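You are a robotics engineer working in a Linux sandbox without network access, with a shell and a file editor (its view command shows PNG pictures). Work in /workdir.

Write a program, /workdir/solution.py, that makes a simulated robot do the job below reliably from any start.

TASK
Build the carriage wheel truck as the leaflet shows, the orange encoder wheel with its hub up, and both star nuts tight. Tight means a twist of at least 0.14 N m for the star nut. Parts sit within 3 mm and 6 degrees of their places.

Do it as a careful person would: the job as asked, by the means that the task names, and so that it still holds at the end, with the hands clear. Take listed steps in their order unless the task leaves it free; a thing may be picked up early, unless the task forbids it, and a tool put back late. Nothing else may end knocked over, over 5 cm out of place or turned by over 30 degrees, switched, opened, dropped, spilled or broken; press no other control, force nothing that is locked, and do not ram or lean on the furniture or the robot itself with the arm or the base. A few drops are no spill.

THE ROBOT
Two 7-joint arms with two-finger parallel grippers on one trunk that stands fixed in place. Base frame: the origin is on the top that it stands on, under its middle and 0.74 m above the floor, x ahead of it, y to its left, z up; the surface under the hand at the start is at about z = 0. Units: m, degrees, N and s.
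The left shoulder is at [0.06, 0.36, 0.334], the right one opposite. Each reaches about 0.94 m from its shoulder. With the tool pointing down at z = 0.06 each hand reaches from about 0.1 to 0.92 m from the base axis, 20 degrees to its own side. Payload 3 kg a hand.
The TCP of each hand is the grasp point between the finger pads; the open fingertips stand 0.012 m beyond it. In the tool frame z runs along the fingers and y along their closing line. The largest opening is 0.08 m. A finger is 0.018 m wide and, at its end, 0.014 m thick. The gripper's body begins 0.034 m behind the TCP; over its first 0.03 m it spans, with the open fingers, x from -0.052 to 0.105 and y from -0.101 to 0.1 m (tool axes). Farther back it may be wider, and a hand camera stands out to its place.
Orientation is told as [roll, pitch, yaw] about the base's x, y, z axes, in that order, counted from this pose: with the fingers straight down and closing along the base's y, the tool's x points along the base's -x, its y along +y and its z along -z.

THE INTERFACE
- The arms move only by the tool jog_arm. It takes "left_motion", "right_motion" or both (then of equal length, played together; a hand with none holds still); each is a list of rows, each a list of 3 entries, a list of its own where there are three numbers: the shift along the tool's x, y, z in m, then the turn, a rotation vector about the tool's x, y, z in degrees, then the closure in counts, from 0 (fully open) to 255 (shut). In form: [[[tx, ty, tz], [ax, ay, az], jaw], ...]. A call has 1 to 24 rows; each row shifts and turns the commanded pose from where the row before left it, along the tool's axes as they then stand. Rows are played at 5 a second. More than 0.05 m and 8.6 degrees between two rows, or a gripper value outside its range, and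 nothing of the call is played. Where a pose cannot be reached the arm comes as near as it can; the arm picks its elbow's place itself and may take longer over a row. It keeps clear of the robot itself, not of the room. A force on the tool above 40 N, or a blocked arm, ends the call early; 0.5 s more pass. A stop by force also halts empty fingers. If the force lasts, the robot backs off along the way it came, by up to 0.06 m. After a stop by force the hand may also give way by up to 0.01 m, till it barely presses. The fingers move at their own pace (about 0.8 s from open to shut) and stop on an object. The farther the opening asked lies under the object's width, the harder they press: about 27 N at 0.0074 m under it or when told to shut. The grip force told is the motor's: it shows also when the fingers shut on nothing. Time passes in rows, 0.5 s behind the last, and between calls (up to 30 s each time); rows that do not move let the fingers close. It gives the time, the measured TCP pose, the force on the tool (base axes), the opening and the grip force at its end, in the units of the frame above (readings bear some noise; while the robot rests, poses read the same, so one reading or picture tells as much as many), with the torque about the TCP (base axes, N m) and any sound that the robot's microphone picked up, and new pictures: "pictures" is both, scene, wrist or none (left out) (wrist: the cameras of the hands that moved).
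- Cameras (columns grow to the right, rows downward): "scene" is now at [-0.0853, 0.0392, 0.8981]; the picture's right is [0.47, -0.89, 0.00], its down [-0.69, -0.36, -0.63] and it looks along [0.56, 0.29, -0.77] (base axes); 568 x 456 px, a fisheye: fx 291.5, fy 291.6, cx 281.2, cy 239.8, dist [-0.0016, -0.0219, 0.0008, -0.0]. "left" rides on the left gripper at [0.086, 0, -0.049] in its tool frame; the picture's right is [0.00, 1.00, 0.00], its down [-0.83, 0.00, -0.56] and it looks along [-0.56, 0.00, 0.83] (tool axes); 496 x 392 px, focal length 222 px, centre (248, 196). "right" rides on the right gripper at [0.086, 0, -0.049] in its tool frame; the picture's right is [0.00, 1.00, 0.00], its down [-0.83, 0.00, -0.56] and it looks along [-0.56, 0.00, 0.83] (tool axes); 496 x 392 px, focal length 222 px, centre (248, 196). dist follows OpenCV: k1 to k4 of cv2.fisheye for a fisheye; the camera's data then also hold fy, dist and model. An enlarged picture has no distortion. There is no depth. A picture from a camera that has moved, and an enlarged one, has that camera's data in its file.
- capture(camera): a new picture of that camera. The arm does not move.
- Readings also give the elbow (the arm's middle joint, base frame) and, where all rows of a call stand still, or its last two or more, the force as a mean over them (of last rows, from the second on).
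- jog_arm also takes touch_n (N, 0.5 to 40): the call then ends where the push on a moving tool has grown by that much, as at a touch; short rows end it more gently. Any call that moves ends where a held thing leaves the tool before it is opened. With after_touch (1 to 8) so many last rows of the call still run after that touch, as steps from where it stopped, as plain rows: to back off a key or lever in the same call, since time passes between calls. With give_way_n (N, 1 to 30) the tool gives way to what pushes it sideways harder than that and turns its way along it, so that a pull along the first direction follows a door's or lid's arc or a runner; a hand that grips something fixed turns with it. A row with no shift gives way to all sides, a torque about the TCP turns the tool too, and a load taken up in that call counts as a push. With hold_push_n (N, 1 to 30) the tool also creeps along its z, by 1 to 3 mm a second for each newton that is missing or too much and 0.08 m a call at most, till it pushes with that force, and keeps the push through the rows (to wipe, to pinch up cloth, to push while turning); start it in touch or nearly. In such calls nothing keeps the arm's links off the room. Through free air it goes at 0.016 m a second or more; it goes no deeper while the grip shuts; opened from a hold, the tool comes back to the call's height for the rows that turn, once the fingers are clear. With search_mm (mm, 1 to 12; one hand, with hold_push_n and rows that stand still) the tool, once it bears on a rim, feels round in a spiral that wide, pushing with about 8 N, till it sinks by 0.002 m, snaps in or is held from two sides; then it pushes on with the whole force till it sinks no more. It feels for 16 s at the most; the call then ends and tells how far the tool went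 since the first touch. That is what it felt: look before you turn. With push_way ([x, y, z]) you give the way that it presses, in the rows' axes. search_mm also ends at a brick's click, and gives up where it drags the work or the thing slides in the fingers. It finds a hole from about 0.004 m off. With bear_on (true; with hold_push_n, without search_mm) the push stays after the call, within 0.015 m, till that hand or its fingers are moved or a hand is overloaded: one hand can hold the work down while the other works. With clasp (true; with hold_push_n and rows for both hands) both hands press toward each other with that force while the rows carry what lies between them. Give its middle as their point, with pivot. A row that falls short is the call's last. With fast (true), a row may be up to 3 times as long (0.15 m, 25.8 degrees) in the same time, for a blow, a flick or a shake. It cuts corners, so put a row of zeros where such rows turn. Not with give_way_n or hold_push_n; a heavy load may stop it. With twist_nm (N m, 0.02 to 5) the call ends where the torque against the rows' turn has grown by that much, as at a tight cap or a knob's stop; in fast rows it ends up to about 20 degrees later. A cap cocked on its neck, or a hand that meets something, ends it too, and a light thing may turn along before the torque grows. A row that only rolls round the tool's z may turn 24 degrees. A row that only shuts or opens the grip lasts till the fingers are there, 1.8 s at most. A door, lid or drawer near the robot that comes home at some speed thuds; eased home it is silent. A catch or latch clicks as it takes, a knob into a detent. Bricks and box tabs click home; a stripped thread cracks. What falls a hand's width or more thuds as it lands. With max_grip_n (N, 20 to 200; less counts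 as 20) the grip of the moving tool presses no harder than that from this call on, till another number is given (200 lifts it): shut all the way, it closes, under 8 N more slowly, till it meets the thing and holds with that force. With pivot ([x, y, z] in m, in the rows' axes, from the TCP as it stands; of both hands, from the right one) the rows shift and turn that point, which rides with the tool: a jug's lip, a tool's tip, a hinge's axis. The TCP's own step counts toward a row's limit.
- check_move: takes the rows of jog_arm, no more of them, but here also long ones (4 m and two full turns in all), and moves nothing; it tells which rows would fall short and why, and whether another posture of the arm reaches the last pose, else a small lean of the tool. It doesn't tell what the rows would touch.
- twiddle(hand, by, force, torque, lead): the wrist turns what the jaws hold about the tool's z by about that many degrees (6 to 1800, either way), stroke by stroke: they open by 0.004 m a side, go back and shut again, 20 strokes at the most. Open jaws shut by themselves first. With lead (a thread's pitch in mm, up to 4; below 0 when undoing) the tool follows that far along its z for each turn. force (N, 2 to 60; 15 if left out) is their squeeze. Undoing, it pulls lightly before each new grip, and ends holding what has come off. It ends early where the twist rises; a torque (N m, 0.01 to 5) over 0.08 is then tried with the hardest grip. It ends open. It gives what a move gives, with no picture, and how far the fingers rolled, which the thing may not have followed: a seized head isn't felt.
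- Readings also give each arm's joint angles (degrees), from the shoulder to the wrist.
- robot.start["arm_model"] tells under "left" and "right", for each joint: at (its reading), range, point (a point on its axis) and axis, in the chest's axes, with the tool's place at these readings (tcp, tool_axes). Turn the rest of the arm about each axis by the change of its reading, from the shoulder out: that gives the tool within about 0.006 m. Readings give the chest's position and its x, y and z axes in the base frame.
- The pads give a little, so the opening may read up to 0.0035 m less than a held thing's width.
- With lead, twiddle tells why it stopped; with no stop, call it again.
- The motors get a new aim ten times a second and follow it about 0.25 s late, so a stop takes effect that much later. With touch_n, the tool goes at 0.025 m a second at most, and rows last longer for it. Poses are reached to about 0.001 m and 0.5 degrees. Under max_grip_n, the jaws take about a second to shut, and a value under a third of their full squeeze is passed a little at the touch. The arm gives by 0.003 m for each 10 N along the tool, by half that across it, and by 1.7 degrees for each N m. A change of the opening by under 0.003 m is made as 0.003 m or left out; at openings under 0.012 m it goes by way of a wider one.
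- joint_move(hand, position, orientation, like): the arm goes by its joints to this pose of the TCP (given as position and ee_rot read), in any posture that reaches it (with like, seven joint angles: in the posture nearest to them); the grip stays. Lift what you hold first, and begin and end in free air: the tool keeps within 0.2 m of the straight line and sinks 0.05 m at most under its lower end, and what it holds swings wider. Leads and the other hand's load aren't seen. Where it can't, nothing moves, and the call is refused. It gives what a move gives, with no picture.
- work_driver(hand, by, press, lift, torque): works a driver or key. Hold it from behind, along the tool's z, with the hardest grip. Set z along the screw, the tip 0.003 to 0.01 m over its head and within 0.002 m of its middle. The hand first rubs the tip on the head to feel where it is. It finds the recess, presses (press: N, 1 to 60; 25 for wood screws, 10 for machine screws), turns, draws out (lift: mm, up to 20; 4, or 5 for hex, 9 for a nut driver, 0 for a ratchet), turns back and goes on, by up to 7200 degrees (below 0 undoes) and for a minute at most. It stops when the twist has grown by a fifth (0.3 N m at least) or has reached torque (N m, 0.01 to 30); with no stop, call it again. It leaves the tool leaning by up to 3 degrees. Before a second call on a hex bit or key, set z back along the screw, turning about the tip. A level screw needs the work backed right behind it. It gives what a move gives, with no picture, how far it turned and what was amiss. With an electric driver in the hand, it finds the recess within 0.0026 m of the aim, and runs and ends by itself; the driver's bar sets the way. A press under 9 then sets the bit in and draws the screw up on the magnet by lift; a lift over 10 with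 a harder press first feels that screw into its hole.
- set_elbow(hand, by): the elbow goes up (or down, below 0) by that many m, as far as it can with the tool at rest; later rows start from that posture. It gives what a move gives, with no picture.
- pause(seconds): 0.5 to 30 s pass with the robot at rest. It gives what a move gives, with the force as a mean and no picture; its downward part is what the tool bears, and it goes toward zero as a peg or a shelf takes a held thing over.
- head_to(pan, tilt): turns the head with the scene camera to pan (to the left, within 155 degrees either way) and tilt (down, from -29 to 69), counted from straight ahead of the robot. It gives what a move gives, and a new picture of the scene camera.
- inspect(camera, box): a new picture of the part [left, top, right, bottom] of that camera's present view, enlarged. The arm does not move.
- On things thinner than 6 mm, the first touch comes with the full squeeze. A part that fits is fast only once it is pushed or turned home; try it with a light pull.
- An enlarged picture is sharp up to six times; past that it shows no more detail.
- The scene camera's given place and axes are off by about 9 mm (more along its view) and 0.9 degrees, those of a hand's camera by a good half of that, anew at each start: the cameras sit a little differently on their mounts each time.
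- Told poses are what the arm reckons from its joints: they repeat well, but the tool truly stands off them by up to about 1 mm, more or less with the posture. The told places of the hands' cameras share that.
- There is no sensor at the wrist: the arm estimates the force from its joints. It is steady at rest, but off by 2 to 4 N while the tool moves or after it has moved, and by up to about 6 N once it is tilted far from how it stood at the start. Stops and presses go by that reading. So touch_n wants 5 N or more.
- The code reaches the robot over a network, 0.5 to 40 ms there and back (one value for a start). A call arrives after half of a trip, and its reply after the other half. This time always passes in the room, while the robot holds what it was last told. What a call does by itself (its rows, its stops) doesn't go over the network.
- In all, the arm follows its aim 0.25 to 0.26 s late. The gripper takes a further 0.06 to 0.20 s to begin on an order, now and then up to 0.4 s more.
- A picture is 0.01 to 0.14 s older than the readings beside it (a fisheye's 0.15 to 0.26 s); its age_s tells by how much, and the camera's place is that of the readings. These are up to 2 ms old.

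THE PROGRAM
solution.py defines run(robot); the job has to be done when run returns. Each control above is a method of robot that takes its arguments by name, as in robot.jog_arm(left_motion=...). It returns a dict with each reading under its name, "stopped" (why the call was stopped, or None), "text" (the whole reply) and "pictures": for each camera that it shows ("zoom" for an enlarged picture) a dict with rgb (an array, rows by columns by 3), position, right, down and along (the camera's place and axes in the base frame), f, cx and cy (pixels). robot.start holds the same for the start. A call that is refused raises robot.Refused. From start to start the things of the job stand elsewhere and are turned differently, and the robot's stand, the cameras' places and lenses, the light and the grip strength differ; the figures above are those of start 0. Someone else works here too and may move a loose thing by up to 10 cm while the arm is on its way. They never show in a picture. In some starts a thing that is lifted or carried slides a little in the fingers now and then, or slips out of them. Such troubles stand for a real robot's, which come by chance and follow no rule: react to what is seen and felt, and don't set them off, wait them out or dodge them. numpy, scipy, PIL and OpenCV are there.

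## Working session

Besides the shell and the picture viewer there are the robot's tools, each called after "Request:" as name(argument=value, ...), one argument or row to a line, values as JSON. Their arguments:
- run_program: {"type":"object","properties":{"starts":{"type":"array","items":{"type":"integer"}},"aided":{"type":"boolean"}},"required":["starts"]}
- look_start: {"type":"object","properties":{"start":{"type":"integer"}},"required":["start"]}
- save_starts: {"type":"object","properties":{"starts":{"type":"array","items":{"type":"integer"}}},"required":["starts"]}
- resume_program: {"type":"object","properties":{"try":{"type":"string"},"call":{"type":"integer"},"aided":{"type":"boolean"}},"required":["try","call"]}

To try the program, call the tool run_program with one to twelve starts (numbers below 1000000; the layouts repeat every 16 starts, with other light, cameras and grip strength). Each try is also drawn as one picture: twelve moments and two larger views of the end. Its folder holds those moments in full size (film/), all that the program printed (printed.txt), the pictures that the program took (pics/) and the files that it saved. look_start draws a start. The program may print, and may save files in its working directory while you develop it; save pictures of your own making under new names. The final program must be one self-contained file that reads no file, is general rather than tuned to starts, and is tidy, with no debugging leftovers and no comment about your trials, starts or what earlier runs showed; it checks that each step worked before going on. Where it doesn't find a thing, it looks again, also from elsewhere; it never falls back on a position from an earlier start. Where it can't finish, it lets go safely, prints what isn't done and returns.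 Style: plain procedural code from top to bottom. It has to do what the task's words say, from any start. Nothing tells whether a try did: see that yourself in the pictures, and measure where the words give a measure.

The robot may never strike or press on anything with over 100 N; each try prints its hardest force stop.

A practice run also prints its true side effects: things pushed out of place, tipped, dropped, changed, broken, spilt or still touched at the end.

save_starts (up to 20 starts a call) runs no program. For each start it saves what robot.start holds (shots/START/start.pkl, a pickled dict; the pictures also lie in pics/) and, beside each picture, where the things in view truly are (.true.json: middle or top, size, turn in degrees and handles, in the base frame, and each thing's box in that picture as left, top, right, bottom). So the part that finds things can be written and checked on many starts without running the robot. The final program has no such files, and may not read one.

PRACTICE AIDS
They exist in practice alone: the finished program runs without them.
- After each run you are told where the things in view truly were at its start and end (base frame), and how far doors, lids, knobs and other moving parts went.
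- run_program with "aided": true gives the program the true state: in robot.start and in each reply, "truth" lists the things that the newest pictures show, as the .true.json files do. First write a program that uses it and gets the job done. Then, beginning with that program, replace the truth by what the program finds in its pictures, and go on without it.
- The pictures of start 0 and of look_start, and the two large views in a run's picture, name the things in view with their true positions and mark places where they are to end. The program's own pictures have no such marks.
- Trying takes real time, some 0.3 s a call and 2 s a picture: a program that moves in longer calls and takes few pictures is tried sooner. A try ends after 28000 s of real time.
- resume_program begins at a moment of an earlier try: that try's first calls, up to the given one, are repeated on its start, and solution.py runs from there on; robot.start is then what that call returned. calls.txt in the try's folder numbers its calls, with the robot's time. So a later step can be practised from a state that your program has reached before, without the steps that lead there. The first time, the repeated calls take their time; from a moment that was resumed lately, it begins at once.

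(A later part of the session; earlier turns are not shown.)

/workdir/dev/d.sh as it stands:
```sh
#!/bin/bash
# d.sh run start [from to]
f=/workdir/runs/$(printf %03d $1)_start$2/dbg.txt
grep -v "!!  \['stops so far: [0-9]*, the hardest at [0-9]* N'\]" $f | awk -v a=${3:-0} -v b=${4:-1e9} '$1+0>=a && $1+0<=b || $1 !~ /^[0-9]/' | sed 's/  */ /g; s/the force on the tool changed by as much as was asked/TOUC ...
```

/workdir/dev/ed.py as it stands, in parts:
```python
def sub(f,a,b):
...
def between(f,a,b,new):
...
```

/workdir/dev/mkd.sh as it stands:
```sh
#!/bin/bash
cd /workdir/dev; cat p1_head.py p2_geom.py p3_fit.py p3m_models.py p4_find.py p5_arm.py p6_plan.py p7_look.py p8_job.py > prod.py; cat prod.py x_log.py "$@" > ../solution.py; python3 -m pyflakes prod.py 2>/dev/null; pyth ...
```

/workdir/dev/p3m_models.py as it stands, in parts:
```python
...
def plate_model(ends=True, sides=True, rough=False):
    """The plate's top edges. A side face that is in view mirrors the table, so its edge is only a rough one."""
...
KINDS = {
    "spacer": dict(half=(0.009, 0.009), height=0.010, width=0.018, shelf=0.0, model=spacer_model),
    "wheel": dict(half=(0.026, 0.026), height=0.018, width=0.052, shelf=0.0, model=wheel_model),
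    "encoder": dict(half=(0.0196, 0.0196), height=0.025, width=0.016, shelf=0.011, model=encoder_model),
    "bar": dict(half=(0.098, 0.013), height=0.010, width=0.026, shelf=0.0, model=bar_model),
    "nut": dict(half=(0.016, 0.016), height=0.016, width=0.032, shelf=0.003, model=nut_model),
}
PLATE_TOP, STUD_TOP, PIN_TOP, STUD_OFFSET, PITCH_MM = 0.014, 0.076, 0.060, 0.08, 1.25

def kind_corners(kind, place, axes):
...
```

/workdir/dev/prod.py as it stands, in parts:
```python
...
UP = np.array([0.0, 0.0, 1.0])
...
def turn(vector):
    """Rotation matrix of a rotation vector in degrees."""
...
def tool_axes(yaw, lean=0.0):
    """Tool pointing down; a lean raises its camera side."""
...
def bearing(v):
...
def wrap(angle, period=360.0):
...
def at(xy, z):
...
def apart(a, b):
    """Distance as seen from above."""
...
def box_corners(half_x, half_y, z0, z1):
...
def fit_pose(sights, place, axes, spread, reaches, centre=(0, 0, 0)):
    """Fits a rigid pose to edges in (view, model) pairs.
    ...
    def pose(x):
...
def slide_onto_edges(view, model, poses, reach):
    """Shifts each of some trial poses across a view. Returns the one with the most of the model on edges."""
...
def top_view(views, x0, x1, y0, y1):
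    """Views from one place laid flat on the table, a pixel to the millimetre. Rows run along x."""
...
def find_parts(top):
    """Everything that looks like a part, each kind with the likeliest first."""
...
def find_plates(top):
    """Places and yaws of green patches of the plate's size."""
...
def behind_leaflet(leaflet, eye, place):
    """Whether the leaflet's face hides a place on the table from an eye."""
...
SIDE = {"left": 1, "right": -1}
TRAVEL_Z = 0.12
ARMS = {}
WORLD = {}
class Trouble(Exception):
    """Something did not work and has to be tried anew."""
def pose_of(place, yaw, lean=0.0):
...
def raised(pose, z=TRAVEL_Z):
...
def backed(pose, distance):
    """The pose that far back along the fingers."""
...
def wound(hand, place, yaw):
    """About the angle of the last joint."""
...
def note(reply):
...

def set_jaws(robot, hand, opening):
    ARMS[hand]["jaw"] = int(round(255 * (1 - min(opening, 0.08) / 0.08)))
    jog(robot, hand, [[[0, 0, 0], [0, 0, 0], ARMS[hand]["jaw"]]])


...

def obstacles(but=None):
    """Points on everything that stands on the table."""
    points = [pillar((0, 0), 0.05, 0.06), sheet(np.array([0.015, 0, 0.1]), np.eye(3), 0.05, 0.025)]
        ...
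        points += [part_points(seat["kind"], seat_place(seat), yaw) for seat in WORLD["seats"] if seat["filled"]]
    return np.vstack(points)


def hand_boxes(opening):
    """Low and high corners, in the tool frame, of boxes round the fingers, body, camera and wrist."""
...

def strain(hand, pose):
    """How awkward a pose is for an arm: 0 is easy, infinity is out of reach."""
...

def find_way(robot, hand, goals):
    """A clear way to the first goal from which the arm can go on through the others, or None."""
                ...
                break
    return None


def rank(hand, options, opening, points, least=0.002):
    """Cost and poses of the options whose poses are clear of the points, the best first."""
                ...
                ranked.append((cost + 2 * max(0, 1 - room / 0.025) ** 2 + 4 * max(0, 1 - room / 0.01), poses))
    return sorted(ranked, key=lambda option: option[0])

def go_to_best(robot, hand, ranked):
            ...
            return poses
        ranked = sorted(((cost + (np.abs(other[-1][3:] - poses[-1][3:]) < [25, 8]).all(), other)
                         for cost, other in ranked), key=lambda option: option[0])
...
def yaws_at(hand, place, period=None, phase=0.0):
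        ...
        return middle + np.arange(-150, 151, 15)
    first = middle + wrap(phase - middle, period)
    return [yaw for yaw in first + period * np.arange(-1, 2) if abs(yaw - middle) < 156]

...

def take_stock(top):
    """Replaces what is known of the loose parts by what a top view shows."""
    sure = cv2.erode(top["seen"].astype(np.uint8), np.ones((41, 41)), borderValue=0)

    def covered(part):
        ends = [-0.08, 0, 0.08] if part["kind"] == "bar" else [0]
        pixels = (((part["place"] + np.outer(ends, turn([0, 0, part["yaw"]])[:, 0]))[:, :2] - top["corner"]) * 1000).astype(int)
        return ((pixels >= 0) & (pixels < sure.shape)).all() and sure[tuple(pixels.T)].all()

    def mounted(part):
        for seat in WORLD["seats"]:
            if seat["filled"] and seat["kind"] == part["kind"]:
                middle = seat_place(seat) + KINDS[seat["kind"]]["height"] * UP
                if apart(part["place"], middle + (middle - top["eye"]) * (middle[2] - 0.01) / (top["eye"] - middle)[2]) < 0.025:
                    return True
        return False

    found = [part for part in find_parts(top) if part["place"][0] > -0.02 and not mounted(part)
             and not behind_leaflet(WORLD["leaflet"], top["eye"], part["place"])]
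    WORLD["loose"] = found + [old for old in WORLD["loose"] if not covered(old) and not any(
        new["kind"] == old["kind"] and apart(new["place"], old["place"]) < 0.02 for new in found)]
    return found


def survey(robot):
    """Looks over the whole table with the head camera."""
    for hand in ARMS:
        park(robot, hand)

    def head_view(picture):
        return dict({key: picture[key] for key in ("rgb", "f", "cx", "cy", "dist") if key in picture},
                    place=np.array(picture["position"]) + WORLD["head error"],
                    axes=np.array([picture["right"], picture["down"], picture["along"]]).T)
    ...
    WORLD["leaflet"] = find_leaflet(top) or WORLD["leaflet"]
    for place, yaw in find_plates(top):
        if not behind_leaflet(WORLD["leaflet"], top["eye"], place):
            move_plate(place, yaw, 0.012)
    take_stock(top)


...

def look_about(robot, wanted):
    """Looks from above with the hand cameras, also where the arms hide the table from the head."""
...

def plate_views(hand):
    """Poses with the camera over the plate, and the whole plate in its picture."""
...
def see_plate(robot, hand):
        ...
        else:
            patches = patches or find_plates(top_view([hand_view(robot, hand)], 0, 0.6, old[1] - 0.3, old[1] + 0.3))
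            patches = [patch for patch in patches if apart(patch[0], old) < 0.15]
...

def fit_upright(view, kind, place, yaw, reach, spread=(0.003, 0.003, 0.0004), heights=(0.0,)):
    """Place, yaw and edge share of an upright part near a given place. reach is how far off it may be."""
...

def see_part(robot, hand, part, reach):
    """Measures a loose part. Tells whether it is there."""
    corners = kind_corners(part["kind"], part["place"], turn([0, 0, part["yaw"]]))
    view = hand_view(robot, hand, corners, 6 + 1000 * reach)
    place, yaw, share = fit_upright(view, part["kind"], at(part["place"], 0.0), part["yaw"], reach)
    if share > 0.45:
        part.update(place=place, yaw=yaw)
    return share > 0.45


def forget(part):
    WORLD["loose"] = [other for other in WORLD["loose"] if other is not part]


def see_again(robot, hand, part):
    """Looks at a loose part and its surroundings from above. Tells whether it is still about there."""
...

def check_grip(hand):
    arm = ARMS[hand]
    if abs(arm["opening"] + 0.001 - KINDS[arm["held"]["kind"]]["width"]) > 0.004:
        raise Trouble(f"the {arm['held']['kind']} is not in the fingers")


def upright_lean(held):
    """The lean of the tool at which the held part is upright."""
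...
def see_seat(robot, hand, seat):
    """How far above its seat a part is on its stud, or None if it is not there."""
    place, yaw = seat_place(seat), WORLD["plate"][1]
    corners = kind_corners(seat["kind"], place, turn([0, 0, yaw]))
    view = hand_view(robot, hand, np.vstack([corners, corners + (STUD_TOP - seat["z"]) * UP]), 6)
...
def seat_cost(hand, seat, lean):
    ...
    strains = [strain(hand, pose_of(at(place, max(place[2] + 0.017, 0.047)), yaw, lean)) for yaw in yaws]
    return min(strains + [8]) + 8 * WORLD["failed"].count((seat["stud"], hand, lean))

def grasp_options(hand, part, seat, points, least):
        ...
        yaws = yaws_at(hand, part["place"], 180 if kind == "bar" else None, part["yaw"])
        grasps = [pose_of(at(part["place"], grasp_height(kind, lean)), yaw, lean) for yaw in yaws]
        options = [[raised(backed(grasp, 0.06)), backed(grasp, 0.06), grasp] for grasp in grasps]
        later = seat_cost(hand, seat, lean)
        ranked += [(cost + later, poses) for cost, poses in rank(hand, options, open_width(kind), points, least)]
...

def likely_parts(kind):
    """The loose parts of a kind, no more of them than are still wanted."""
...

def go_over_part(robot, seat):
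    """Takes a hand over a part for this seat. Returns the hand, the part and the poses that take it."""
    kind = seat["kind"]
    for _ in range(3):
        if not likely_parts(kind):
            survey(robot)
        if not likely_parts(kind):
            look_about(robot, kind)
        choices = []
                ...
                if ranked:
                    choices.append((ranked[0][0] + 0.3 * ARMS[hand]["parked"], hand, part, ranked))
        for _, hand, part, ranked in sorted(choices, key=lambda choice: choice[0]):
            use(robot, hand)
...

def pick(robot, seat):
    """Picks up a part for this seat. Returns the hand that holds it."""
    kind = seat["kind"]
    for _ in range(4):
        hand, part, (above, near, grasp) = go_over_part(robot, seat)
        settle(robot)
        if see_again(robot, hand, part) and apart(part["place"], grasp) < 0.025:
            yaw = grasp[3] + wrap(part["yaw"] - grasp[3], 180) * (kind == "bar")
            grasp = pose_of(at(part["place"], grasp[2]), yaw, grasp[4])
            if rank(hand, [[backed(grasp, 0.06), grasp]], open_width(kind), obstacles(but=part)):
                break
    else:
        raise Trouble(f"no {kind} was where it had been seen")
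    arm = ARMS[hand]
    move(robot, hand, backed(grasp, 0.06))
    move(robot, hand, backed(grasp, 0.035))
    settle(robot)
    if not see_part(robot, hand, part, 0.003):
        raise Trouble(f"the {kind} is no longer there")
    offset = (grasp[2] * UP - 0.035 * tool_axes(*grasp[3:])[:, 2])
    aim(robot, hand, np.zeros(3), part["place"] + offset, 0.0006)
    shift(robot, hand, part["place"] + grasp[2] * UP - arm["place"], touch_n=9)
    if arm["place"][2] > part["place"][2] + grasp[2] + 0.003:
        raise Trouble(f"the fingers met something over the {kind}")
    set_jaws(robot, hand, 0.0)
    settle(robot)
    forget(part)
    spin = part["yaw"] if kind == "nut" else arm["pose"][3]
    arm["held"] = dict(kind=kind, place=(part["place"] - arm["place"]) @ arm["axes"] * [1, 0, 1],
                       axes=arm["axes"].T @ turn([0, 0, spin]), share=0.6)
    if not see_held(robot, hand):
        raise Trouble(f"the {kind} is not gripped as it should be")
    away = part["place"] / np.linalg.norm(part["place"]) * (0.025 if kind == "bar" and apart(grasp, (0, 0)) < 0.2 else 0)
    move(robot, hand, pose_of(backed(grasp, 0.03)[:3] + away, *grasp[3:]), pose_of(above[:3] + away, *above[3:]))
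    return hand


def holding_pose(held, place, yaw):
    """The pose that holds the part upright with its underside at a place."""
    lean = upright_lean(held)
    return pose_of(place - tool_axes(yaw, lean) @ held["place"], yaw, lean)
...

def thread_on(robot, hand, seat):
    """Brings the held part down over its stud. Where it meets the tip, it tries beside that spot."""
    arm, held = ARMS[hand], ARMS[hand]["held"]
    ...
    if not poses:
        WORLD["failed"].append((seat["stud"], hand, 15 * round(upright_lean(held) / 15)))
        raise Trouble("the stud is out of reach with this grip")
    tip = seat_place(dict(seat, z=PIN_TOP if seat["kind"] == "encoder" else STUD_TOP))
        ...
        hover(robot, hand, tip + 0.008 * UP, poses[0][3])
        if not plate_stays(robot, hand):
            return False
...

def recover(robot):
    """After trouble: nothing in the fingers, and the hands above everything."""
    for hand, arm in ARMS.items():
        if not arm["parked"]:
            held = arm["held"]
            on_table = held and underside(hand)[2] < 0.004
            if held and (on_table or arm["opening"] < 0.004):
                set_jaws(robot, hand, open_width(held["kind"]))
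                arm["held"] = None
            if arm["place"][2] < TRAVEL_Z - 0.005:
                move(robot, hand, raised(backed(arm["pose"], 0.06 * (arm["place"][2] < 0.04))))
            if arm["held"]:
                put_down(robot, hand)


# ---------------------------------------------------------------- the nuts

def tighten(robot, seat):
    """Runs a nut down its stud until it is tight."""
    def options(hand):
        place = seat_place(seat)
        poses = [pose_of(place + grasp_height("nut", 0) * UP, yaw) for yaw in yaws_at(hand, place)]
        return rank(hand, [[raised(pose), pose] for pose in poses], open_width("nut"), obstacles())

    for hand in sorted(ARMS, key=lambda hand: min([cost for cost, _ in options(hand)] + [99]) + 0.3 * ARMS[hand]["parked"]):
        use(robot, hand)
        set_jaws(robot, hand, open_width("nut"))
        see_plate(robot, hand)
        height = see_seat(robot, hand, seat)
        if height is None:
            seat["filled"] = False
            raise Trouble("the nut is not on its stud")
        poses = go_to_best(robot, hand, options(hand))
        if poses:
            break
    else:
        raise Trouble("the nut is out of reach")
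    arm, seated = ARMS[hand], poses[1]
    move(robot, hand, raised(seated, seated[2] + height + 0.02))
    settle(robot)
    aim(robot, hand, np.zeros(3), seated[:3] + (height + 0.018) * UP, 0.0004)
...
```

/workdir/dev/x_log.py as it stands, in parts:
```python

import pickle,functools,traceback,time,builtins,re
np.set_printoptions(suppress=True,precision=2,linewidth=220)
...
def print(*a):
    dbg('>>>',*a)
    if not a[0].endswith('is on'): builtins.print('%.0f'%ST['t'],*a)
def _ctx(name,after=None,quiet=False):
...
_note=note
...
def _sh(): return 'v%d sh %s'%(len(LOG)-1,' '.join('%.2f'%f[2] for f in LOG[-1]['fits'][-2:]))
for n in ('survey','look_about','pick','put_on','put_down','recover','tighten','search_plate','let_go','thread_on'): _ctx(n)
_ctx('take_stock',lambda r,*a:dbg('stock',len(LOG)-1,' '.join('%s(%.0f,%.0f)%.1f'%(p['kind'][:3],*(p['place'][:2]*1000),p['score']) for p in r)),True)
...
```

```bash
cd /workdir/dev; python3 - <<'E'
import re,glob,numpy as np
exec(open('prod.py').read())
rows=[]
for f in glob.glob('../runs/0{}_start*/dbg.txt'.format('[12]?')):
    for m in re.finditer(r'goto (left|right) \[(\S+) (\S+) (\S+) y(\S+) l(\S+)\]',open(f).read()):
        h=m.group(1);p=np.array([float(x) for x in m.groups()[1:]]);p[:3]/=1000
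        fl=p[:3]-0.21*tool_axes(*p[3:])[:,2]
        rows.append((apart(fl,(0.06,-0.36*SIDE[h])),apart(p,(0.06,-0.36*SIDE[h])),h,p.round(3).tolist()))
rows.sort(key=lambda r:r[0])
for r in rows[:6]: print(r)
E
cp -r /workdir/dev /workdir/dev_v20 2>/dev/null; python3 - <<'E'
from ed import *
# ---- arms
sub('p5_arm.py','''def set_jaws(robot, hand, opening):
    ARMS[hand]["jaw"] = int(round(255 * (1 - min(opening, 0.08) / 0.08)))
    jog(robot, hand, [[[0, 0, 0], [0, 0, 0], ARMS[hand]["jaw"]]])
''','''def set_jaws(robot, hand, opening, **options):
    ARMS[hand]["jaw"] = int(round(255 * (1 - min(opening, 0.08) / 0.08)))
    jog(robot, hand, [[[0, 0, 0], [0, 0, 0], ARMS[hand]["jaw"]]], **options)


def grip(robot, hand, kind, force):
    """Shuts the fingers on a part."""
    set_jaws(robot, hand, 0.0, max_grip_n=force)
    settle(robot)
    return fits_fingers(hand, kind)


def fits_fingers(hand, kind):
    """Whether the fingers stand as far apart as a part is wide."""
    return abs(ARMS[hand]["opening"] + 0.001 - KINDS[kind]["width"]) < 0.004
''')
# ---- planning
sub('p6_plan.py','''def obstacles(but=None):
    """Points on everything that stands on the table."""''','''def support(place):
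    """The height of the top on which a loose part would lie at a place."""
    if WORLD["plate"] is None:
        return 0.0
    x, y, _ = np.abs((place - WORLD["plate"][0]) @ turn([0, 0, WORLD["plate"][1]]))
    tops = [PLATE_TOP if x < 0.12 and y < 0.04 else 0.0]
    for seat in WORLD["seats"]:
        on_wheel = seat["kind"] == "wheel" and apart(place, seat_place(seat)) < 0.026
        on_bar = seat["kind"] == "bar" and x < 0.098 and y < 0.013
        if seat["filled"] and (on_wheel or on_bar):
            tops.append(seat["z"] + KINDS[seat["kind"]]["height"])
    return max(tops)


def obstacles(but=None):
    """Points on everything that stands on the table. With a part: all but that part and what it lies on."""''')
sub('p6_plan.py','''    return np.vstack(points)


def hand_boxes''','''    points = np.vstack(points)
    return points[points[:, 2] > but["place"][2] + 0.002] if but else points


def hand_boxes''')
between('p6_plan.py','def strain(','def find_way','''def alike(poses, pose):
    return (np.abs(poses - pose) < [0.05, 0.05, 1, 25, 8]).all(-1)


def shun(hand, pose):
    """Notes that a pose did not work, so that others are preferred from now on."""
    ARMS[hand]["shunned"] = np.vstack([ARMS[hand]["shunned"], pose])


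def strain(hand, pose):
    """How awkward a pose is for an arm: 0 is easy, infinity is out of reach."""
    fingers = tool_axes(*pose[3:])[:, 2]
    flange = pose[:3] - 0.21 * fingers
    reach = flange - [0.06, 0.36 * SIDE[hand], 0.333]
    wrist = np.hypot(reach @ fingers, np.linalg.norm(np.cross(reach, fingers)) - 0.088)
    angle, other_arm = wound(hand, pose, pose[3]), apart(flange, (0.06, -0.36 * SIDE[hand]))
    if not (0.16 < wrist < 0.68 and -200 < angle < 110 and other_arm > 0.19):
        return np.inf
    crowding = 40 * max(0, 0.215 - wrist) + 15 * max(0, 0.3 - other_arm)
    return crowding + wrist + ((angle + 25) / 130) ** 2 + pose[4] / 20 + 1.5 * alike(ARMS[hand]["shunned"], pose).sum()


''')
between('p6_plan.py','''        ranked = sorted(((cost + (np.abs(other''','    return None\n\n\ndef yaws_at','''        shun(hand, poses[-1])
        ranked = sorted(((cost + 1.5 * alike(other[-1], poses[-1]), other) for cost, other in ranked), key=first)
''')
sub('p6_plan.py','return sorted(ranked, key=lambda option: option[0])','return sorted(ranked, key=first)')
sub('p6_plan.py','''def rank(hand,''','''def first(entry):
    return entry[0]


def rank(hand,''')
sub('p6_plan.py','''    first = middle + wrap(phase - middle, period)
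    return [yaw for yaw in first + period''','''    nearest = middle + wrap(phase - middle, period)
    return [yaw for yaw in nearest + period''')
# ---- looking
between('p7_look.py','def take_stock','def survey','''def take_stock(top):
    """Replaces what is known of the loose parts by what a top view shows."""
    sure, eye = cv2.erode(top["seen"].astype(np.uint8), np.ones((41, 41)), borderValue=0), top["eye"]

    def in_line(place, z):
        """Where the line of sight through a part with its underside here meets one with its underside at z."""
        return at(eye + (place - eye) * (eye[2] - 0.01 - z) / (eye[2] - 0.01 - place[2]), z)

    def covered(part):
        ends = [-0.08, 0, 0.08] if part["kind"] == "bar" else [0]
        points = in_line(part["place"], 0) + np.outer(ends, turn([0, 0, part["yaw"]])[:, 0])
        pixels = ((points[:, :2] - top["corner"]) * 1000).astype(int)
        return ((pixels >= 0) & (pixels < sure.shape)).all() and sure[tuple(pixels.T)].all()

    def mounted(part):
        return any(seat["filled"] and seat["kind"] == part["kind"] and
                   apart(in_line(part["place"], seat["z"]), seat_place(seat)) < KINDS[seat["kind"]]["half"][0] + 0.005
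                   for seat in WORLD["seats"])

    found = []
    for part in find_parts(top):
        if part["place"][0] > -0.02 and not mounted(part) and not behind_leaflet(WORLD["leaflet"], eye, part["place"]):
            places = [in_line(part["place"], z) for z in (0.062, 0.042, PLATE_TOP, 0.0)]
            part["place"] = next(place for place in places if support(place) > place[2] - 0.001)
            if part["place"][2] == 0 or part["kind"] in WORLD["dropped"]:
                found.append(part)
    WORLD["loose"] = found + [old for old in WORLD["loose"] if not covered(old) and not any(
        new["kind"] == old["kind"] and apart(new["place"], old["place"]) < 0.02 for new in found)]
    return found


''')
sub('p7_look.py','''    for place, yaw in find_plates(top):
        if not behind_leaflet(WORLD["leaflet"], top["eye"], place):
            move_plate(place, yaw, 0.012)
    take_stock(top)
''','''    for place, yaw in plates_in(top):
        move_plate(place, yaw, 0.012)
    take_stock(top)


def plates_in(top):
    return [plate for plate in find_plates(top) if not behind_leaflet(WORLD["leaflet"], top["eye"], plate[0])]
''')
between('p7_look.py','def look_about','def plate_views','''def look_down(robot, hand, spot):
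    """Looks round a spot from high above it, with a hand camera. Returns the parts that it shows."""
    x, y = spot[:2]
    options = [[pose_of((x, y, z), yaw, lean)] for z in (0.22, 0.3) for lean in (15, 30) for yaw in yaws_at(hand, spot)]
    if not go_to_best(robot, hand, rank(hand, options, 0.08, obstacles())):
        return []
    settle(robot)
    shun(hand, ARMS[hand]["pose"])
    views = [hand_view(robot, hand), hand_view(robot, hand, box_corners(0.1, 0.1, 0, 0.02) + [x, y, 0])]
    top = top_view(views, max(-0.06, x - 0.3), x + 0.3, max(-0.6, y - 0.3), min(0.6, y + 0.3))
    for place, yaw in plates_in(top):
        move_plate(place, yaw, 0.02)
    return take_stock(top)


def look_about(robot, is_found):
    """Looks with the hand cameras, also where the arms hide the table from the head, until a thing is found."""
    for spot in ((0.34, 0.47), (0.34, -0.47), (0.2, -0.1), (0.2, 0.1), (0.42, 0.25), (0.42, -0.25)):
        if not is_found():
            hand = "left" if spot[1] > 0 else "right"
            use(robot, hand)
            look_down(robot, hand, spot)


''')
sub('p7_look.py','key=lambda option: option[0])','key=first)')
between('p7_look.py','''            patches = patches or find_plates''','def fit_upright','''            shun(hand, ARMS[hand]["pose"])
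            patches = [patch for patch in patches if apart(patch[0], old) < 0.15]
            if patches:
                move_plate(*patches[0])
            else:
                look_down(robot, hand, old)
    raise Trouble("the plate could not be measured")


def plate_stays(robot, hand):
    """Whether the plate's edges are still where they were measured."""
    place, yaw = WORLD["plate"]
    return fit_pose([(hand_view(robot, hand), plate_model(rough=True))], place, turn([0, 0, yaw]),
                    [0.002, 0.002, 0.001, 1e-4, 1e-4, 0.5], (5, 3))[2] > 0.25


''')
between('p7_look.py','def fit_upright','def forget','''def see_part(robot, hand, part, reach):
    """Measures an upright part that is within reach of its known place. Tells whether it is there."""
    kind, place, model = part["kind"], part["place"], KINDS[part["kind"]]["model"]
    view = hand_view(robot, hand, kind_corners(kind, place, turn([0, 0, part["yaw"]])), 6 + 1000 * reach)
    spins = {"nut": np.arange(0, 51, 5.7), "bar": np.arange(-3, 3.1, 0.5)}.get(kind, [0])
    pixels = int(np.clip(reach * view["f"] / np.linalg.norm(place - view["place"]), 4, 90))
    start, axes = slide_onto_edges(view, model, [(place, turn([0, 0, part["yaw"] + spin])) for spin in spins], pixels)
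    start = view["place"] + (start - view["place"]) * (place - view["place"])[2] / (start - view["place"])[2]
    place, axes, share = fit_pose([(view, model)], start, axes, [0.003, 0.003, 0.0004, 1e-4, 1e-4, 4], (12, 6, 3, 3))
    if share > 0.45:
        part.update(place=place, yaw=bearing(axes[:, 0]))
    return share > 0.45


''')
between('p7_look.py','def check_grip','def upright_lean','''def check_grip(hand):
    kind = ARMS[hand]["held"]["kind"]
    if not fits_fingers(hand, kind):
        raise Trouble(f"the {kind} is not in the fingers")


''')
sub('p7_look.py','''    """How far above its seat a part is on its stud, or None if it is not there."""
''','''    """How far above its seat a part is on its stud, or None if it is not there."""
    see_plate(robot, hand)
''')
# ---- job
f='p8_job.py'
sub(f,''' + 8 * WORLD["failed"].count((seat["stud"], hand, lean))''','')
sub(f,'''        grasps = [pose_of(at(part["place"], grasp_height(kind, lean)), yaw, lean) for yaw in yaws]
        options = [[raised(backed(grasp, 0.06)), backed(grasp, 0.06), grasp] for grasp in grasps]
''','''        grasps = [pose_of(part["place"] + grasp_height(kind, lean) * UP, yaw, lean) for yaw in yaws]
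        options = [[raised(backed(grasp, 0.06), TRAVEL_Z + part["place"][2]), backed(grasp, 0.06), grasp] for grasp in grasps]
''')
s=open(f).read().replace('key=lambda option: option[0]','key=first').replace('key=lambda choice: choice[0]','key=first');open(f,'w').write(s)
between(f,'def likely_parts','def go_over_part','''def wanted(kind):
    return sum(seat["kind"] == kind and not seat["filled"] for seat in WORLD["seats"])


def likely_parts(kind):
    """The loose parts of a kind, no more of them than are still wanted."""
    return sorted((part for part in WORLD["loose"] if part["kind"] == kind), key=lambda part: -part["score"])[:wanted(kind)]


''')
sub(f,'''    """Takes a hand over a part for this seat. Returns the hand, the part and the poses that take it."""''','''    """Takes a hand over a part for this seat. Returns the hand, the part and the poses that take it.

    A part that has fallen onto the plate goes first, before anything covers it.
    """''')
sub(f,'''        if not likely_parts(kind):
            look_about(robot, kind)
''','''        look_about(robot, lambda: likely_parts(kind))
''')
sub(f,'''                    choices.append((ranked[0][0] + 0.3 * ARMS[hand]["parked"], hand, part, ranked))
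''','''                    cost = ranked[0][0] + 0.3 * ARMS[hand]["parked"] - 20 * (part["place"][2] > 0.005)
                    choices.append((cost, hand, part, ranked))
''')
between(f,'def pick(','def holding_pose','''def pick(robot, seat):
    """Picks up a part for this seat. Returns the hand that holds it."""
    kind = seat["kind"]
    for _ in range(4):
        hand, part, (above, _, grasp) = go_over_part(robot, seat)
        settle(robot)
        height = grasp_height(kind, grasp[4]) * UP
        if not see_again(robot, hand, part):
            shun(hand, grasp)
        elif np.linalg.norm(part["place"] + height - grasp[:3]) < 0.025:
            yaw = grasp[3] + wrap(part["yaw"] - grasp[3], 180) * (kind == "bar")
            grasp = pose_of(part["place"] + height, yaw, grasp[4])
            if rank(hand, [[backed(grasp, 0.06), grasp]], open_width(kind), obstacles(but=part)):
                break
    else:
        raise Trouble(f"no {kind} was where it had been seen")
    arm = ARMS[hand]
    move(robot, hand, backed(grasp, 0.06), backed(grasp, 0.035))
    settle(robot)
    if not see_part(robot, hand, part, 0.003):
        raise Trouble(f"the {kind} is no longer there")
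    grasp[:3] = part["place"] + height
    aim(robot, hand, np.zeros(3), backed(grasp, 0.035)[:3], 0.0006)
    shift(robot, hand, grasp[:3] - arm["place"], touch_n=9)
    if arm["place"][2] > grasp[2] + 0.003:
        raise Trouble(f"the fingers did not get round the {kind}")
    grip(robot, hand, kind, 200)
    forget(part)
    spin = part["yaw"] if kind == "nut" else arm["pose"][3]
    arm["held"] = dict(kind=kind, place=(part["place"] - arm["place"]) @ arm["axes"] * [1, 0, 1],
                       axes=arm["axes"].T @ turn([0, 0, spin]), share=0.6)
    if not see_held(robot, hand):
        raise Trouble(f"the {kind} is not gripped as it should be")
    near_post = kind == "bar" and apart(grasp, (0, 0)) < 0.2
    away = pose_of(part["place"] / np.linalg.norm(part["place"]) * 0.025 * near_post, 0)
    move(robot, hand, backed(grasp, 0.03) + away, above + away)
    return hand


''')
sub(f,'''def thread_on(robot, hand, seat):
    """Brings the held part down over its stud. Where it meets the tip, it tries beside that spot."""''','''def thread_on(robot, hand, seat, wary):
    """Brings the held part down over its stud. Where it meets the tip, it tries beside that spot.

    wary: first make sure that the plate has not been moved.
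    """''')
sub(f,'''        WORLD["failed"].append((seat["stud"], hand, 15 * round(upright_lean(held) / 15)))
''','')
sub(f,'if not plate_stays(robot, hand):','if wary and not plate_stays(robot, hand):')
sub(f,'''    for _ in range(3):
        see_plate(robot, hand)
        check_grip(hand)
        if thread_on(robot, hand, seat):
''','''    for attempt in range(3):
        before = seat_place(seat)
        see_plate(robot, hand)
        check_grip(hand)
        if thread_on(robot, hand, seat, attempt == 0 or apart(before, seat_place(seat)) > 0.004):
''')
between(f,'def recover',None,'''def recover(robot):
    """After trouble: nothing in the fingers, and the hands above everything."""
    settle(robot)
    for hand, arm in ARMS.items():
        if not arm["parked"]:
            held = arm["held"]
            if held and (arm["opening"] < 0.004 or underside(hand)[2] < support(underside(hand)) + 0.004):
                WORLD["lost"], arm["held"] = (hand, arm["place"]), None
                WORLD["dropped"].add(held["kind"])
                set_jaws(robot, hand, open_width(held["kind"]))
            if arm["place"][2] < TRAVEL_Z - 0.005:
                move(robot, hand, raised(backed(arm["pose"], 0.06 * (arm["place"][2] < 0.04))))
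            if arm["held"]:
                put_down(robot, hand)


def find_lost(robot, seat):
    """Looks for a part that has left the fingers: on its stud, round about, and over the whole table."""
    (hand, spot), kind = WORLD["lost"], seat["kind"]
    WORLD["lost"] = None
    use(robot, hand)
    if apart(spot, seat_place(seat)) < 0.03 and see_seat(robot, hand, seat) is not None:
        seat["filled"] = True
        return
    for _ in range(2):
        look_down(robot, hand, spot)
        if len(likely_parts(kind)) == wanted(kind):
            return
    survey(robot)


def seat_height(robot, hand, seat):
    """How far above its seat a part is. One that two looks do not show on its stud counts as lost."""
    for _ in range(2):
        height = see_seat(robot, hand, seat)
        if height is not None:
            return height
        shun(hand, ARMS[hand]["pose"])
    seat["filled"], WORLD["lost"] = False, (hand, seat_place(seat))
    WORLD["dropped"].add(seat["kind"])
    raise Trouble(f"the {seat['kind']} is not on its stud")


# ---------------------------------------------------------------- the nuts
# The wrist's torque reading is too rough to tell 0.14 N m, so the grip sets the twist: at NUT_GRIP the
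# pads slip over the star's points at about twice that. A nut that no longer follows the fingers is tight.

NUT_GRIP = 22
STAR = 360 / 7


def turning_options(hand, seat):
    """Ranked ways to turn a nut: above it, and round it at the start and the end of a stroke.

    A stroke is an odd number of half points, so a picture tells whether the star has followed it.
    """
    place, points, ranked = seat_place(seat), obstacles(), []
    for lean in (0, 15, 30):
        starts = [pose_of(place + grasp_height("nut", lean) * UP, yaw, lean) for yaw in yaws_at(hand, place)]
        for stroke in (2.5 * STAR, 1.5 * STAR, 0.5 * STAR):
            options = [[raised(start), start, start - pose_of((0, 0, 0), stroke)] for start in starts]
            ranked += [(cost + 150 / stroke, poses) for cost, poses in rank(hand, options, open_width("nut"), points)]
    return sorted(ranked, key=first)


def go_over_nut(robot, seat):
    """Takes a hand over a nut. Returns the hand, the nut's height over its seat, and the poses that turn it."""
    costs = {hand: min([cost for cost, _ in turning_options(hand, seat)] + [99]) for hand in ARMS}
    for hand in sorted(ARMS, key=lambda hand: costs[hand] + 0.3 * ARMS[hand]["parked"]):
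        use(robot, hand)
        set_jaws(robot, hand, open_width("nut"))
        height = seat_height(robot, hand, seat)
        poses = go_to_best(robot, hand, turning_options(hand, seat))
        if poses:
            return hand, height, poses
    raise Trouble("the nut is out of reach")


def turn_nut(robot, hand, stroke):
    """One clockwise stroke, which follows the thread down."""
    arm = ARMS[hand]
    if not grip(robot, hand, "nut", NUT_GRIP):
        set_jaws(robot, hand, open_width("nut"))
        raise Trouble("the nut is not between the fingers")
    count = int(np.ceil(stroke / 8.5))
    step = -UP @ arm["axes"] * stroke / count
    turned = jog(robot, hand, [[(step / 360 * PITCH).tolist(), step.tolist(), arm["jaw"]]] * count)
    set_jaws(robot, hand, open_width("nut"))
    if not turned:
        raise Trouble("a stroke was stopped")


def tighten(robot, seat):
    """Runs a nut down its stud until it is tight. Returns the hand that did it."""
    hand, height, (_, start, end) = go_over_nut(robot, seat)
    stroke = start[3] - end[3]
    move(robot, hand, raised(start, start[2] + height + 0.02))
    settle(robot)
    aim(robot, hand, np.zeros(3), start[:3] + (height + 0.018) * UP, 0.0004)
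    if not shift(robot, hand, -0.018 * UP, touch_n=9):
        raise Trouble("the fingers did not get round the nut")
    yaw = None
    for _ in range(int((height / PITCH + 3) * 360 / stroke)):
        settle(robot)
        nut = dict(kind="nut", place=seat_place(seat) + height * UP, yaw=0.0)
        if not see_part(robot, hand, nut, 0.003):
            raise Trouble("the nut is not to be seen")
        if yaw is not None and abs(wrap(nut["yaw"] - yaw, STAR)) < 6:
            move(robot, hand, raised(ARMS[hand]["pose"]))
            return hand
        turn_nut(robot, hand, stroke)
        yaw, height = nut["yaw"], max(0.0, height - stroke / 360 * PITCH)
        move(robot, hand, raised(start, start[2] + height))
    raise Trouble("the nut does not get tight")


# ---------------------------------------------------------------- the job

def set_up(robot):
    """What is known at the outset: the arms, and the seats in the leaflet's order."""
    for hand in SIDE:
        ARMS[hand] = dict(jaw=0, held=None, parked=False, calibrated=False, shunned=np.zeros((0, 5)),
                          mount=(CAMERA_PLACE, CAMERA_AXES), lens=robot.start["pictures"][hand])
    layers = [("spacer", 0.014), ("wheel", 0.024), ("spacer", 0.042)]
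    seats = [(kind, stud, z) for kind, z in layers for stud in (-1, 1)]
    seats += [("encoder", 0, 0.026), ("bar", 0, 0.052), ("nut", -1, 0.062), ("nut", 1, 0.062)]
    WORLD.update(plate=None, leaflet=None, loose=[], lost=None, dropped=set(), head_error=np.zeros(3),
                 seats=[dict(kind=kind, stud=stud, z=z, filled=False, done=False) for kind, stud, z in seats])
    note(robot.start)


def clear_view(robot):
    """Takes the arms from where they start to their sides of the table."""
    for hand in sorted(ARMS, key=lambda hand: -SIDE[hand] * ARMS[hand]["place"][1]):
        high = raised(ARMS[hand]["pose"], 0.4)
        move(robot, hand, high, pose_of((min(high[0], 0.5), *high[1:3]), *high[3:]), park_pose(hand))
        ARMS[hand]["parked"] = True


def find_things(robot):
    """Finds the plate and the parts, and corrects the head camera's findings by the plate."""
    WORLD["plate"] = None
    survey(robot)
    by_head = WORLD["plate"]
    look_about(robot, lambda: WORLD["plate"])
    if WORLD["plate"] is None:
        raise Trouble("the plate was not found")
    hand = "left" if WORLD["plate"][0][1] > 0 else "right"
    use(robot, hand)
    see_plate(robot, hand)
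    if by_head and apart(WORLD["plate"][0], by_head[0]) < 0.04:
        error = WORLD["head_error"] = at(WORLD["plate"][0] - by_head[0], 0.0)
        WORLD["leaflet"] = WORLD["leaflet"] and (WORLD["leaflet"][0] + error, WORLD["leaflet"][1])
        for part in WORLD["loose"]:
            part["place"] = part["place"] + error


def fill(robot, seat):
    """Puts one part in its place, and makes sure that it is down."""
    if WORLD["lost"]:
        find_lost(robot, seat)
    if not seat["filled"]:
        put_on(robot, pick(robot, seat), seat)
    hand = tighten(robot, seat) if seat["kind"] == "nut" else min(ARMS, key=lambda hand: ARMS[hand]["parked"])
    if seat_height(robot, hand, seat) > (0.002 if seat["kind"] == "nut" else 0.005):
        raise Trouble(f"the {seat['kind']} is not down")
    seat["done"] = True


def withdraw(robot):
    """Leaves the hands empty and clear of the work."""
    recover(robot)
    for hand in ARMS:
        park(robot, hand)


def persist(robot, step, *arguments):
    """Does a step, clearing up and trying anew after trouble. Tells whether it was done."""
    for attempt in range(10):
        try:
            if attempt:
                recover(robot)
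            step(robot, *arguments)
            return True
        except (Trouble, robot.Refused) as trouble:
            print(f"Trouble: {trouble}.")
            for hand, arm in ARMS.items():
                shun(hand, arm["pose"])
    return False


def run(robot):
    set_up(robot)
    if persist(robot, clear_view) and persist(robot, find_things):
        for seat in WORLD["seats"]:
            if not persist(robot, fill, seat):
                break
    if not persist(robot, withdraw):
        for hand, arm in ARMS.items():
            if arm["held"]:
                lower(robot, hand, 0.015)
                set_jaws(robot, hand, open_width(arm["held"]["kind"]))
                shift(robot, hand, 0.09 * UP)
    missing = [seat["kind"] for seat in WORLD["seats"] if not seat["done"]]
    print("Not done: " + ", ".join(missing) + "." if missing else "The truck is built and both star nuts are tight.")
''')
sub('p7_look.py','WORLD["head error"]','WORLD["head_error"]')
sub('p3m_models.py','STUD_OFFSET, PITCH_MM = 0.014, 0.076, 0.060, 0.08, 1.25','STUD_OFFSET, PITCH = 0.014, 0.076, 0.060, 0.08, 0.00125')
sub('x_log.py',"'search_plate',","'look_down','find_lost','fill',")
sub('x_log.py',"if not a[0].endswith('is on'): builtins","builtins")
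E
cat > x_drop.py <<'E'


# fault injection: lets go of the held part now and then
import random
_jog=jog;_pick=pick;DROP=dict(left=None,n=0)
def pick(robot,seat):
    h=_pick(robot,seat)
    if 'rng' not in DROP: DROP['rng']=random.Random(int(robot.start['left_position'][0]*1e4)+SEED)
    DROP['left']=DROP['rng'].randint(1,ROWS) if DROP['rng'].random()<PDROP and DROP['n']<MAXDROP else None
    return h
def jog(robot,hand,rows,**o):
    a=ARMS[hand]
    if a['held'] and DROP['left'] is not None and a['jaw']==255:
        if DROP['left']<=len(rows):
            _jog(robot,hand,rows[:DROP['left']],**o);DROP['left']=None;DROP['n']+=1
            w=int(255*(1-(a['opening']+0.005)/0.08));p=a['pose']
            _jog(robot,hand,[[[0,0,0],[0,0,0],w]]*4);_jog(robot,hand,[[[0,0,0],[0,0,0],255]])
            k=a['held']['kind'];q=(p[:3]-WORLD['plate'][0])@turn([0,0,WORLD['plate'][1]])
            T=[t for t in robot.capture(camera='scene').get('truth',[])+robot.capture(camera=hand).get('truth',[]) if k in t['name'] and (k!='wheel' or 'groo' in t['name'])]
            T={tuple(t['centre']):t for t in T}.values()
            t=min(T,key=lambda t:apart(t['centre'],p)+any(s['filled'] and np.linalg.norm(seat_place(s)+KINDS[s['kind']]['height']/2*UP-t['centre'])<.004 for s in WORLD['seats']),default=None)
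            print('DROP %s at plate(%.0f,%.0f,%.0f) ->'%(k,*(q*1e3)),t and (np.round((np.array(t['centre'])-WORLD['plate'][0])@turn([0,0,WORLD['plate'][1]])*1e3).astype(int).tolist(),'tilt',t['tilt']))
            return False
        DROP['left']-=len(rows)
    return _jog(robot,hand,rows,**o)
E
./mkd.sh
```

```text
(np.float64(0.1552175105665503), np.float64(0.20061816966566112), 'right', [0.231, 0.255, 0.016, 119.5, 15.0])
(np.float64(0.16929264603047586), np.float64(0.16929264603047586), 'right', [0.192, 0.254, 0.014, 107.9, 0.0])
(np.float64(0.17269678630478333), np.float64(0.17269678630478333), 'right', [0.232, 0.372, 0.014, 136.7, 0.0])
(np.float64(0.18055453469796875), np.float64(0.18055453469796875), 'left', [0.222, -0.281, 0.014, -105.8, 0.0])
(np.float64(0.18824542491120466), np.float64(0.18824542491120466), 'left', [0.15, -0.194, 0.025, -110.8, 0.0])
(np.float64(0.19130878181620414), np.float64(0.19130878181620414), 'left', [0.171, -0.204, 0.014, -108.8, 0.0])
1517 prod.py
```

Request:
run_program(
  starts=[35,41],
)

```text
start 35: the program ran to its end; ended at 1166 s after 1059 calls; force stops 0; side effects: none; picture: runs/025_start35/film.png
truly, at the start (base frame, m): truck plate middle [0.175, 0.137, 0.038], turned -50.0 degrees; brass spacer middle [0.433, 0.075, 0.005], turned -69.0 degrees; brass spacer middle [0.326, 0.312, 0.005], turned 80.0 degrees; grooved wheel middle [0.464, 0.422, 0.009], turned -115.0 degrees; brass spacer middle [0.423, 0.006, 0.005], turned -118.0 degrees; brass spacer middle [0.499, -0.016, 0.005], turned -173.0 degrees; grooved wheel middle [0.369, -0.142, 0.009], turned 156.0 degrees; encoder wheel middle [0.147, -0.185, 0.013], turned -91.0 degrees; keeper bar middle [0.438, 0.257, 0.005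], turned -69.0 degrees; star nut middle [0.328, 0.126, 0.008], turned -162.0 degrees; star nut middle [0.23, -0.092, 0.008], turned 50.0 degrees; leaflet middle [0.646, 0.099, 0.133], turned -93.0 degrees
truly, at the end (base frame, m): truck plate middle [0.174, 0.136, 0.038], turned -50.0 degrees; grooved wheel middle [0.225, 0.075, 0.033], turned 176.0 degrees; grooved wheel middle [0.123, 0.198, 0.033], turned 161.0 degrees; encoder wheel middle [0.173, 0.136, 0.039], turned -48.0 degrees; keeper bar middle [0.174, 0.136, 0.057], turned -50.0 degrees; star nut middle [0.123, 0.198, 0.071], turned 41.0 degrees; star nut middle [0.225, 0.075, 0.071], turned 94.0 degrees
362 Trouble: the stud is out of reach with this grip.
1166 The truck is built and both star nuts are tight.
real 1214 cpu 45 pics 178 checks 122 calls 1059 elbow 0.37

start 41: the program ran to its end; ended at 1062 s after 862 calls; force stops 0; side effects: none; picture: runs/025_start41/film.png
truly, at the start (base frame, m): truck plate middle [0.293, -0.056, 0.038], turned -87.0 degrees; grooved wheel middle [0.4, -0.189, 0.009], turned 63.0 degrees; brass spacer middle [0.358, -0.303, 0.005], turned -142.0 degrees; grooved wheel middle [0.279, -0.496, 0.009], turned 156.0 degrees; encoder wheel middle [0.322, -0.231, 0.013], turned -11.0 degrees; keeper bar middle [0.423, -0.036, 0.005], turned -81.0 degrees; star nut middle [0.331, 0.298, 0.008], turned 11.0 degrees; star nut middle [0.297, -0.325, 0.008], turned 99.0 degrees; leaflet middle [0.614, -0.065, 0.133], turned -75.0 degrees
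truly, at the end (base frame, m): truck plate middle [0.291, -0.056, 0.038], turned -89.0 degrees; grooved wheel middle [0.292, -0.136, 0.033], turned 109.0 degrees; grooved wheel middle [0.289, 0.024, 0.033], turned -130.0 degrees; keeper bar middle [0.29, -0.056, 0.057], turned -89.0 degrees; star nut middle [0.292, -0.136, 0.071], turned 1.0 degrees; star nut middle [0.289, 0.024, 0.071], turned 114.0 degrees; eyelet bar middle [0.42, 0.85, 0.014], turned -96.0 degrees
1062 The truck is built and both star nuts are tight.
real 1086 cpu 45 pics 164 checks 57 calls 862 elbow 0.41
```

```bash
cd /workdir/dev; sed -i 's/other_arm > 0.19/other_arm > 0.14/' p6_plan.py; W=150 ./d.sh 25 41 520 790 | grep -v "held\|aim"; W=150 ./d.sh 25 35 | grep -A4 "tighten" | grep "goto\|tighten"; W=150 ./d.sh 25 35 | grep "part.*nut" | awk '{printf "%s/%s ", $(NF-3), $NF}'
```

```text
 524.1 #529 goto right [295.6 -135.8 79.5 y5.0 l0.0] of 141 checks 48 elbows [[-4, 39, 64], [5, -31, 66]]
 530.1 #536 part True nut [ 296.64 -135.97 70.67] 41.4 v113 sh 0.82
 542.9 #543 part True nut [ 296.18 -136.46 70.03] 12.8 v114 sh 0.87
 555.1 #550 part True nut [ 294.97 -136.96 69.96] 39.7 v115 sh 0.84
 567.4 #557 part True nut [ 294.89 -136.55 69.27] 12.9 v116 sh 0.89
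 579.9 #564 part True nut [ 295.06 -136.74 69.02] 38.8 v117 sh 0.83
 592.1 #571 part True nut [ 294.93 -136.55 68.36] 13.1 v118 sh 0.86
 604.4 #578 part True nut [ 295.08 -136.66 68.1 ] 40.3 v119 sh 0.84
 616.8 #585 part True nut [ 295.1 -136.61 67.44] 13.6 v120 sh 0.88
 629.3 #592 part True nut [ 295.13 -136.76 67.17] 39.6 v121 sh 0.83
 642.1 #599 part True nut [ 294.96 -136.09 66.45] 13.4 v122 sh 0.88
 654.9 #606 part True nut [ 295.04 -136.41 66.27] 40.4 v123 sh 0.81
 668.0 #613 part True nut [ 294.99 -136.12 65.35] 8.7 v124 sh 0.88
 680.6 #620 part True nut [ 297.55 -136.34 65.19] 40.8 v125 sh 0.82
 692.9 #627 part True nut [ 297.16 -136.01 64.72] 14.5 v126 sh 0.85
 706.0 #634 part True nut [ 296.18 -136.37 64.21] 41.4 v127 sh 0.83
 719.2 #641 part True nut [ 292.8 -136.77 63.46] 12.6 v128 sh 0.86
 732.5 #648 part True nut [ 292.93 -136.7 63.2 ] 44.4 v129 sh 0.78
 746.3 #655 part True nut [ 292.69 -136.01 62.94] 40.2 v130 sh 0.78
 751.3 #658 goto right [348.6 -53.0 135.0 y2.3 l0.0] of 57 checks 49 elbows [[-4, 39, 64], [12, -30, 65]]
 752.3 #660 plate right [290.47 -56.3 0.35] 91.24 v131 sh 0.70 0.70
 752.3 #661 seat nut 0.38 v132 sh 0.68
 752.3 #661 fill ('nut', 1)
 752.3 #661 pick ('nut', 1)
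 752.3 #661 look_about
 766.1 #668 goto left [305.1 -324.1 17.0 y-100.3 l0.0] of 41 checks 51 elbows [[20, 11, 49], [0, -35, 66]]
 767.1 #670 stock 133 nut(300,-319)2.3
 767.1 #671 part True nut [ 297.54 -323.79 0.19] 35.2 v134 sh 0.95
 770.2 #675 part True nut [ 297.26 -323.92 -0.15] 35.1 v135 sh 0.89
 776.9 #681 put_on left ('nut', 1)
 780.3 #683 goto left [336.3 -52.9 135.0 y1.2 l0.0] of 60 checks 52 elbows [[14, 25, 63], [0, -35, 65]]
 781.3 #685 plate left [290.61 -55.09 0.12] 91.42 v137 sh 0.64 0.64
 781.3 #685 thread_on left ('nut', 1)
 784.4 #687 goto left [288.6 25.4 83.0 y-85.7 l0.7] of 21 checks 53 elbows [[11, 29, 65], [0, -35, 66]]
 787.2 #693 stays True [-0.15 0.01 0.34] v140 sh 0.51
 531.8 #632 tighten ('nut', -1)
 537.2 #635 goto right [212.3 168.8 135.0 y40.0 l0.0] of 56 checks 108 elbows [[3, 33, 66], [12, -19, 61]]
 543.6 #640 goto right [225.3 74.5 78.7 y30.6 l0.0] of 141 checks 109 elbows [[3, 33, 66], [13, -25, 63]]
 819.3 #817 tighten ('nut', 1)
 838.3 #825 goto left [109.8 87.6 135.0 y-140.4 l30.0] of 41 checks 118 elbows [[-9, 35, 63], [-2, -38, 65]]
 843.4 #830 goto left [122.7 197.2 82.8 y-116.1 l30.0] of 11 checks 119 elbows [[-13, 31, 59], [-2, -38, 65]]
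37.5/0.87 37.9/0.89 29.3/0.66 3.7/0.61 28.5/0.66 3.0/0.63 28.0/0.64 1.8/0.68 28.2/0.67 2.0/0.63 28.1/0.68 1.6/0.61 28.3/0.70 2.1/0.59 28.0/0.71 1.9/0.58 28.4/0.71 0.8/0.61 28.4/0.82 29.7/0.69 30.6/0.90 30.7/0.83 28.4/0.90 1.3/0.81 27.4/0.81 0.9/0.81 26.8/0.82 1.6/0.82 27.5/0.79 1.9/0.77 27.1/0.80 1.2/0.79 26.8/0.82 0.7/0.80 27.8/0.82 2.4/0.74 28.3/0.78 2.1/0.80 28.0/0.80 2.1/0.76 28.2/0.78 3.2/0.72 28.4/0.78 2.9/0.69 27.7/0.76 1.7/0.77 27.0/0.80 0.2/0.73 26.6/0.81 0.4/0.73 36.0/0.78 28.2/0.83 28.2/0.83 
```

```bash
cd /workdir/dev; cat > x_e1.py <<'E'
def run(robot):
    init(robot);h='right';a=ARMS[h]
    op=a['jaw']
    Q=lambda rows,**k: _note(robot.jog_arm(**{h+'_motion':rows},**k))
    for g in (None,22,200):
        j=255 if g else op
        r=Q([[[0,0,0],[0,0,0],j]],**({'max_grip_n':g} if g else {}))
        M=[]
        for i in range(20):
            r=Q([[[0,0,0],[0,0,4],j]]+[[[0,0,0],[0,0,0],j]]*3);M.append(r[h+'_moment'][2])
        builtins.print(g,r[h+'_finger_force'],'mean %.2f'%np.mean(M),M)
        Q([[[0,0,0],[0,0,0],op]]);Q([[[0,0,0],[0,0,-20],op]]*4)
E
./mkd.sh x_exp.py x_e1.py
```

```text
1517 prod.py
```

Request:
resume_program(
  try="025_start41",
  call=655,
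)

```text
start 41: the program ran to its end; ended at 839 s after 69 calls; force stops 0; side effects: none; picture: runs/026_start41/film.png
truly, at the start (base frame, m): truck plate middle [0.293, -0.056, 0.038], turned -87.0 degrees; grooved wheel middle [0.4, -0.189, 0.009], turned 63.0 degrees; brass spacer middle [0.358, -0.303, 0.005], turned -142.0 degrees; grooved wheel middle [0.279, -0.496, 0.009], turned 156.0 degrees; encoder wheel middle [0.322, -0.231, 0.013], turned -11.0 degrees; keeper bar middle [0.423, -0.036, 0.005], turned -81.0 degrees; star nut middle [0.331, 0.298, 0.008], turned 11.0 degrees; star nut middle [0.297, -0.325, 0.008], turned 99.0 degrees; leaflet middle [0.614, -0.065, 0.133], turned -75.0 degrees
truly, at the end (base frame, m): truck plate middle [0.291, -0.056, 0.038], turned -89.0 degrees; grooved wheel middle [0.292, -0.136, 0.033], turned 108.0 degrees; brass spacer middle [0.292, -0.136, 0.047], turned 171.0 degrees; grooved wheel middle [0.289, 0.024, 0.033], turned -130.0 degrees; encoder wheel middle [0.291, -0.057, 0.039], turned 8.0 degrees; keeper bar middle [0.29, -0.056, 0.057], turned -89.0 degrees; star nut middle [0.293, -0.136, 0.071], turned 1.0 degrees; star nut middle [0.297, -0.325, 0.008], turned 99.0 degrees; leaflet middle [0.614, -0.065, 0.133], turned -75.0 degrees; eyelet bar middle [0.42, 0.85, 0.014], turned -96.0 degrees
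None 0.0 mean 0.02 [-0.01, 0.03, 0.07, 0.02, 0.0, 0.0, 0.08, 0.04, 0.02, 0.05, -0.05, 0.02, 0.09, 0.06, -0.01, 0.01, -0.05, -0.01, 0.09, 0.01]
22 22.5 mean 0.20 [0.3, 0.17, 0.15, 0.22, 0.11, -0.01, 0.32, 0.34, 0.31, 0.31, 0.47, 0.11, 0.05, 0.14, 0.41, 0.34, 0.27, 0.04, 0.05, 0.0]
200 45.0 mean 0.46 [0.73, 0.69, 0.59, 0.45, 0.34, 0.07, 0.35, 0.64, 0.61, 0.65, 0.67, 0.37, 0.19, 0.25, 0.61, 0.69, 0.38, 0.47, 0.34, 0.19]
```

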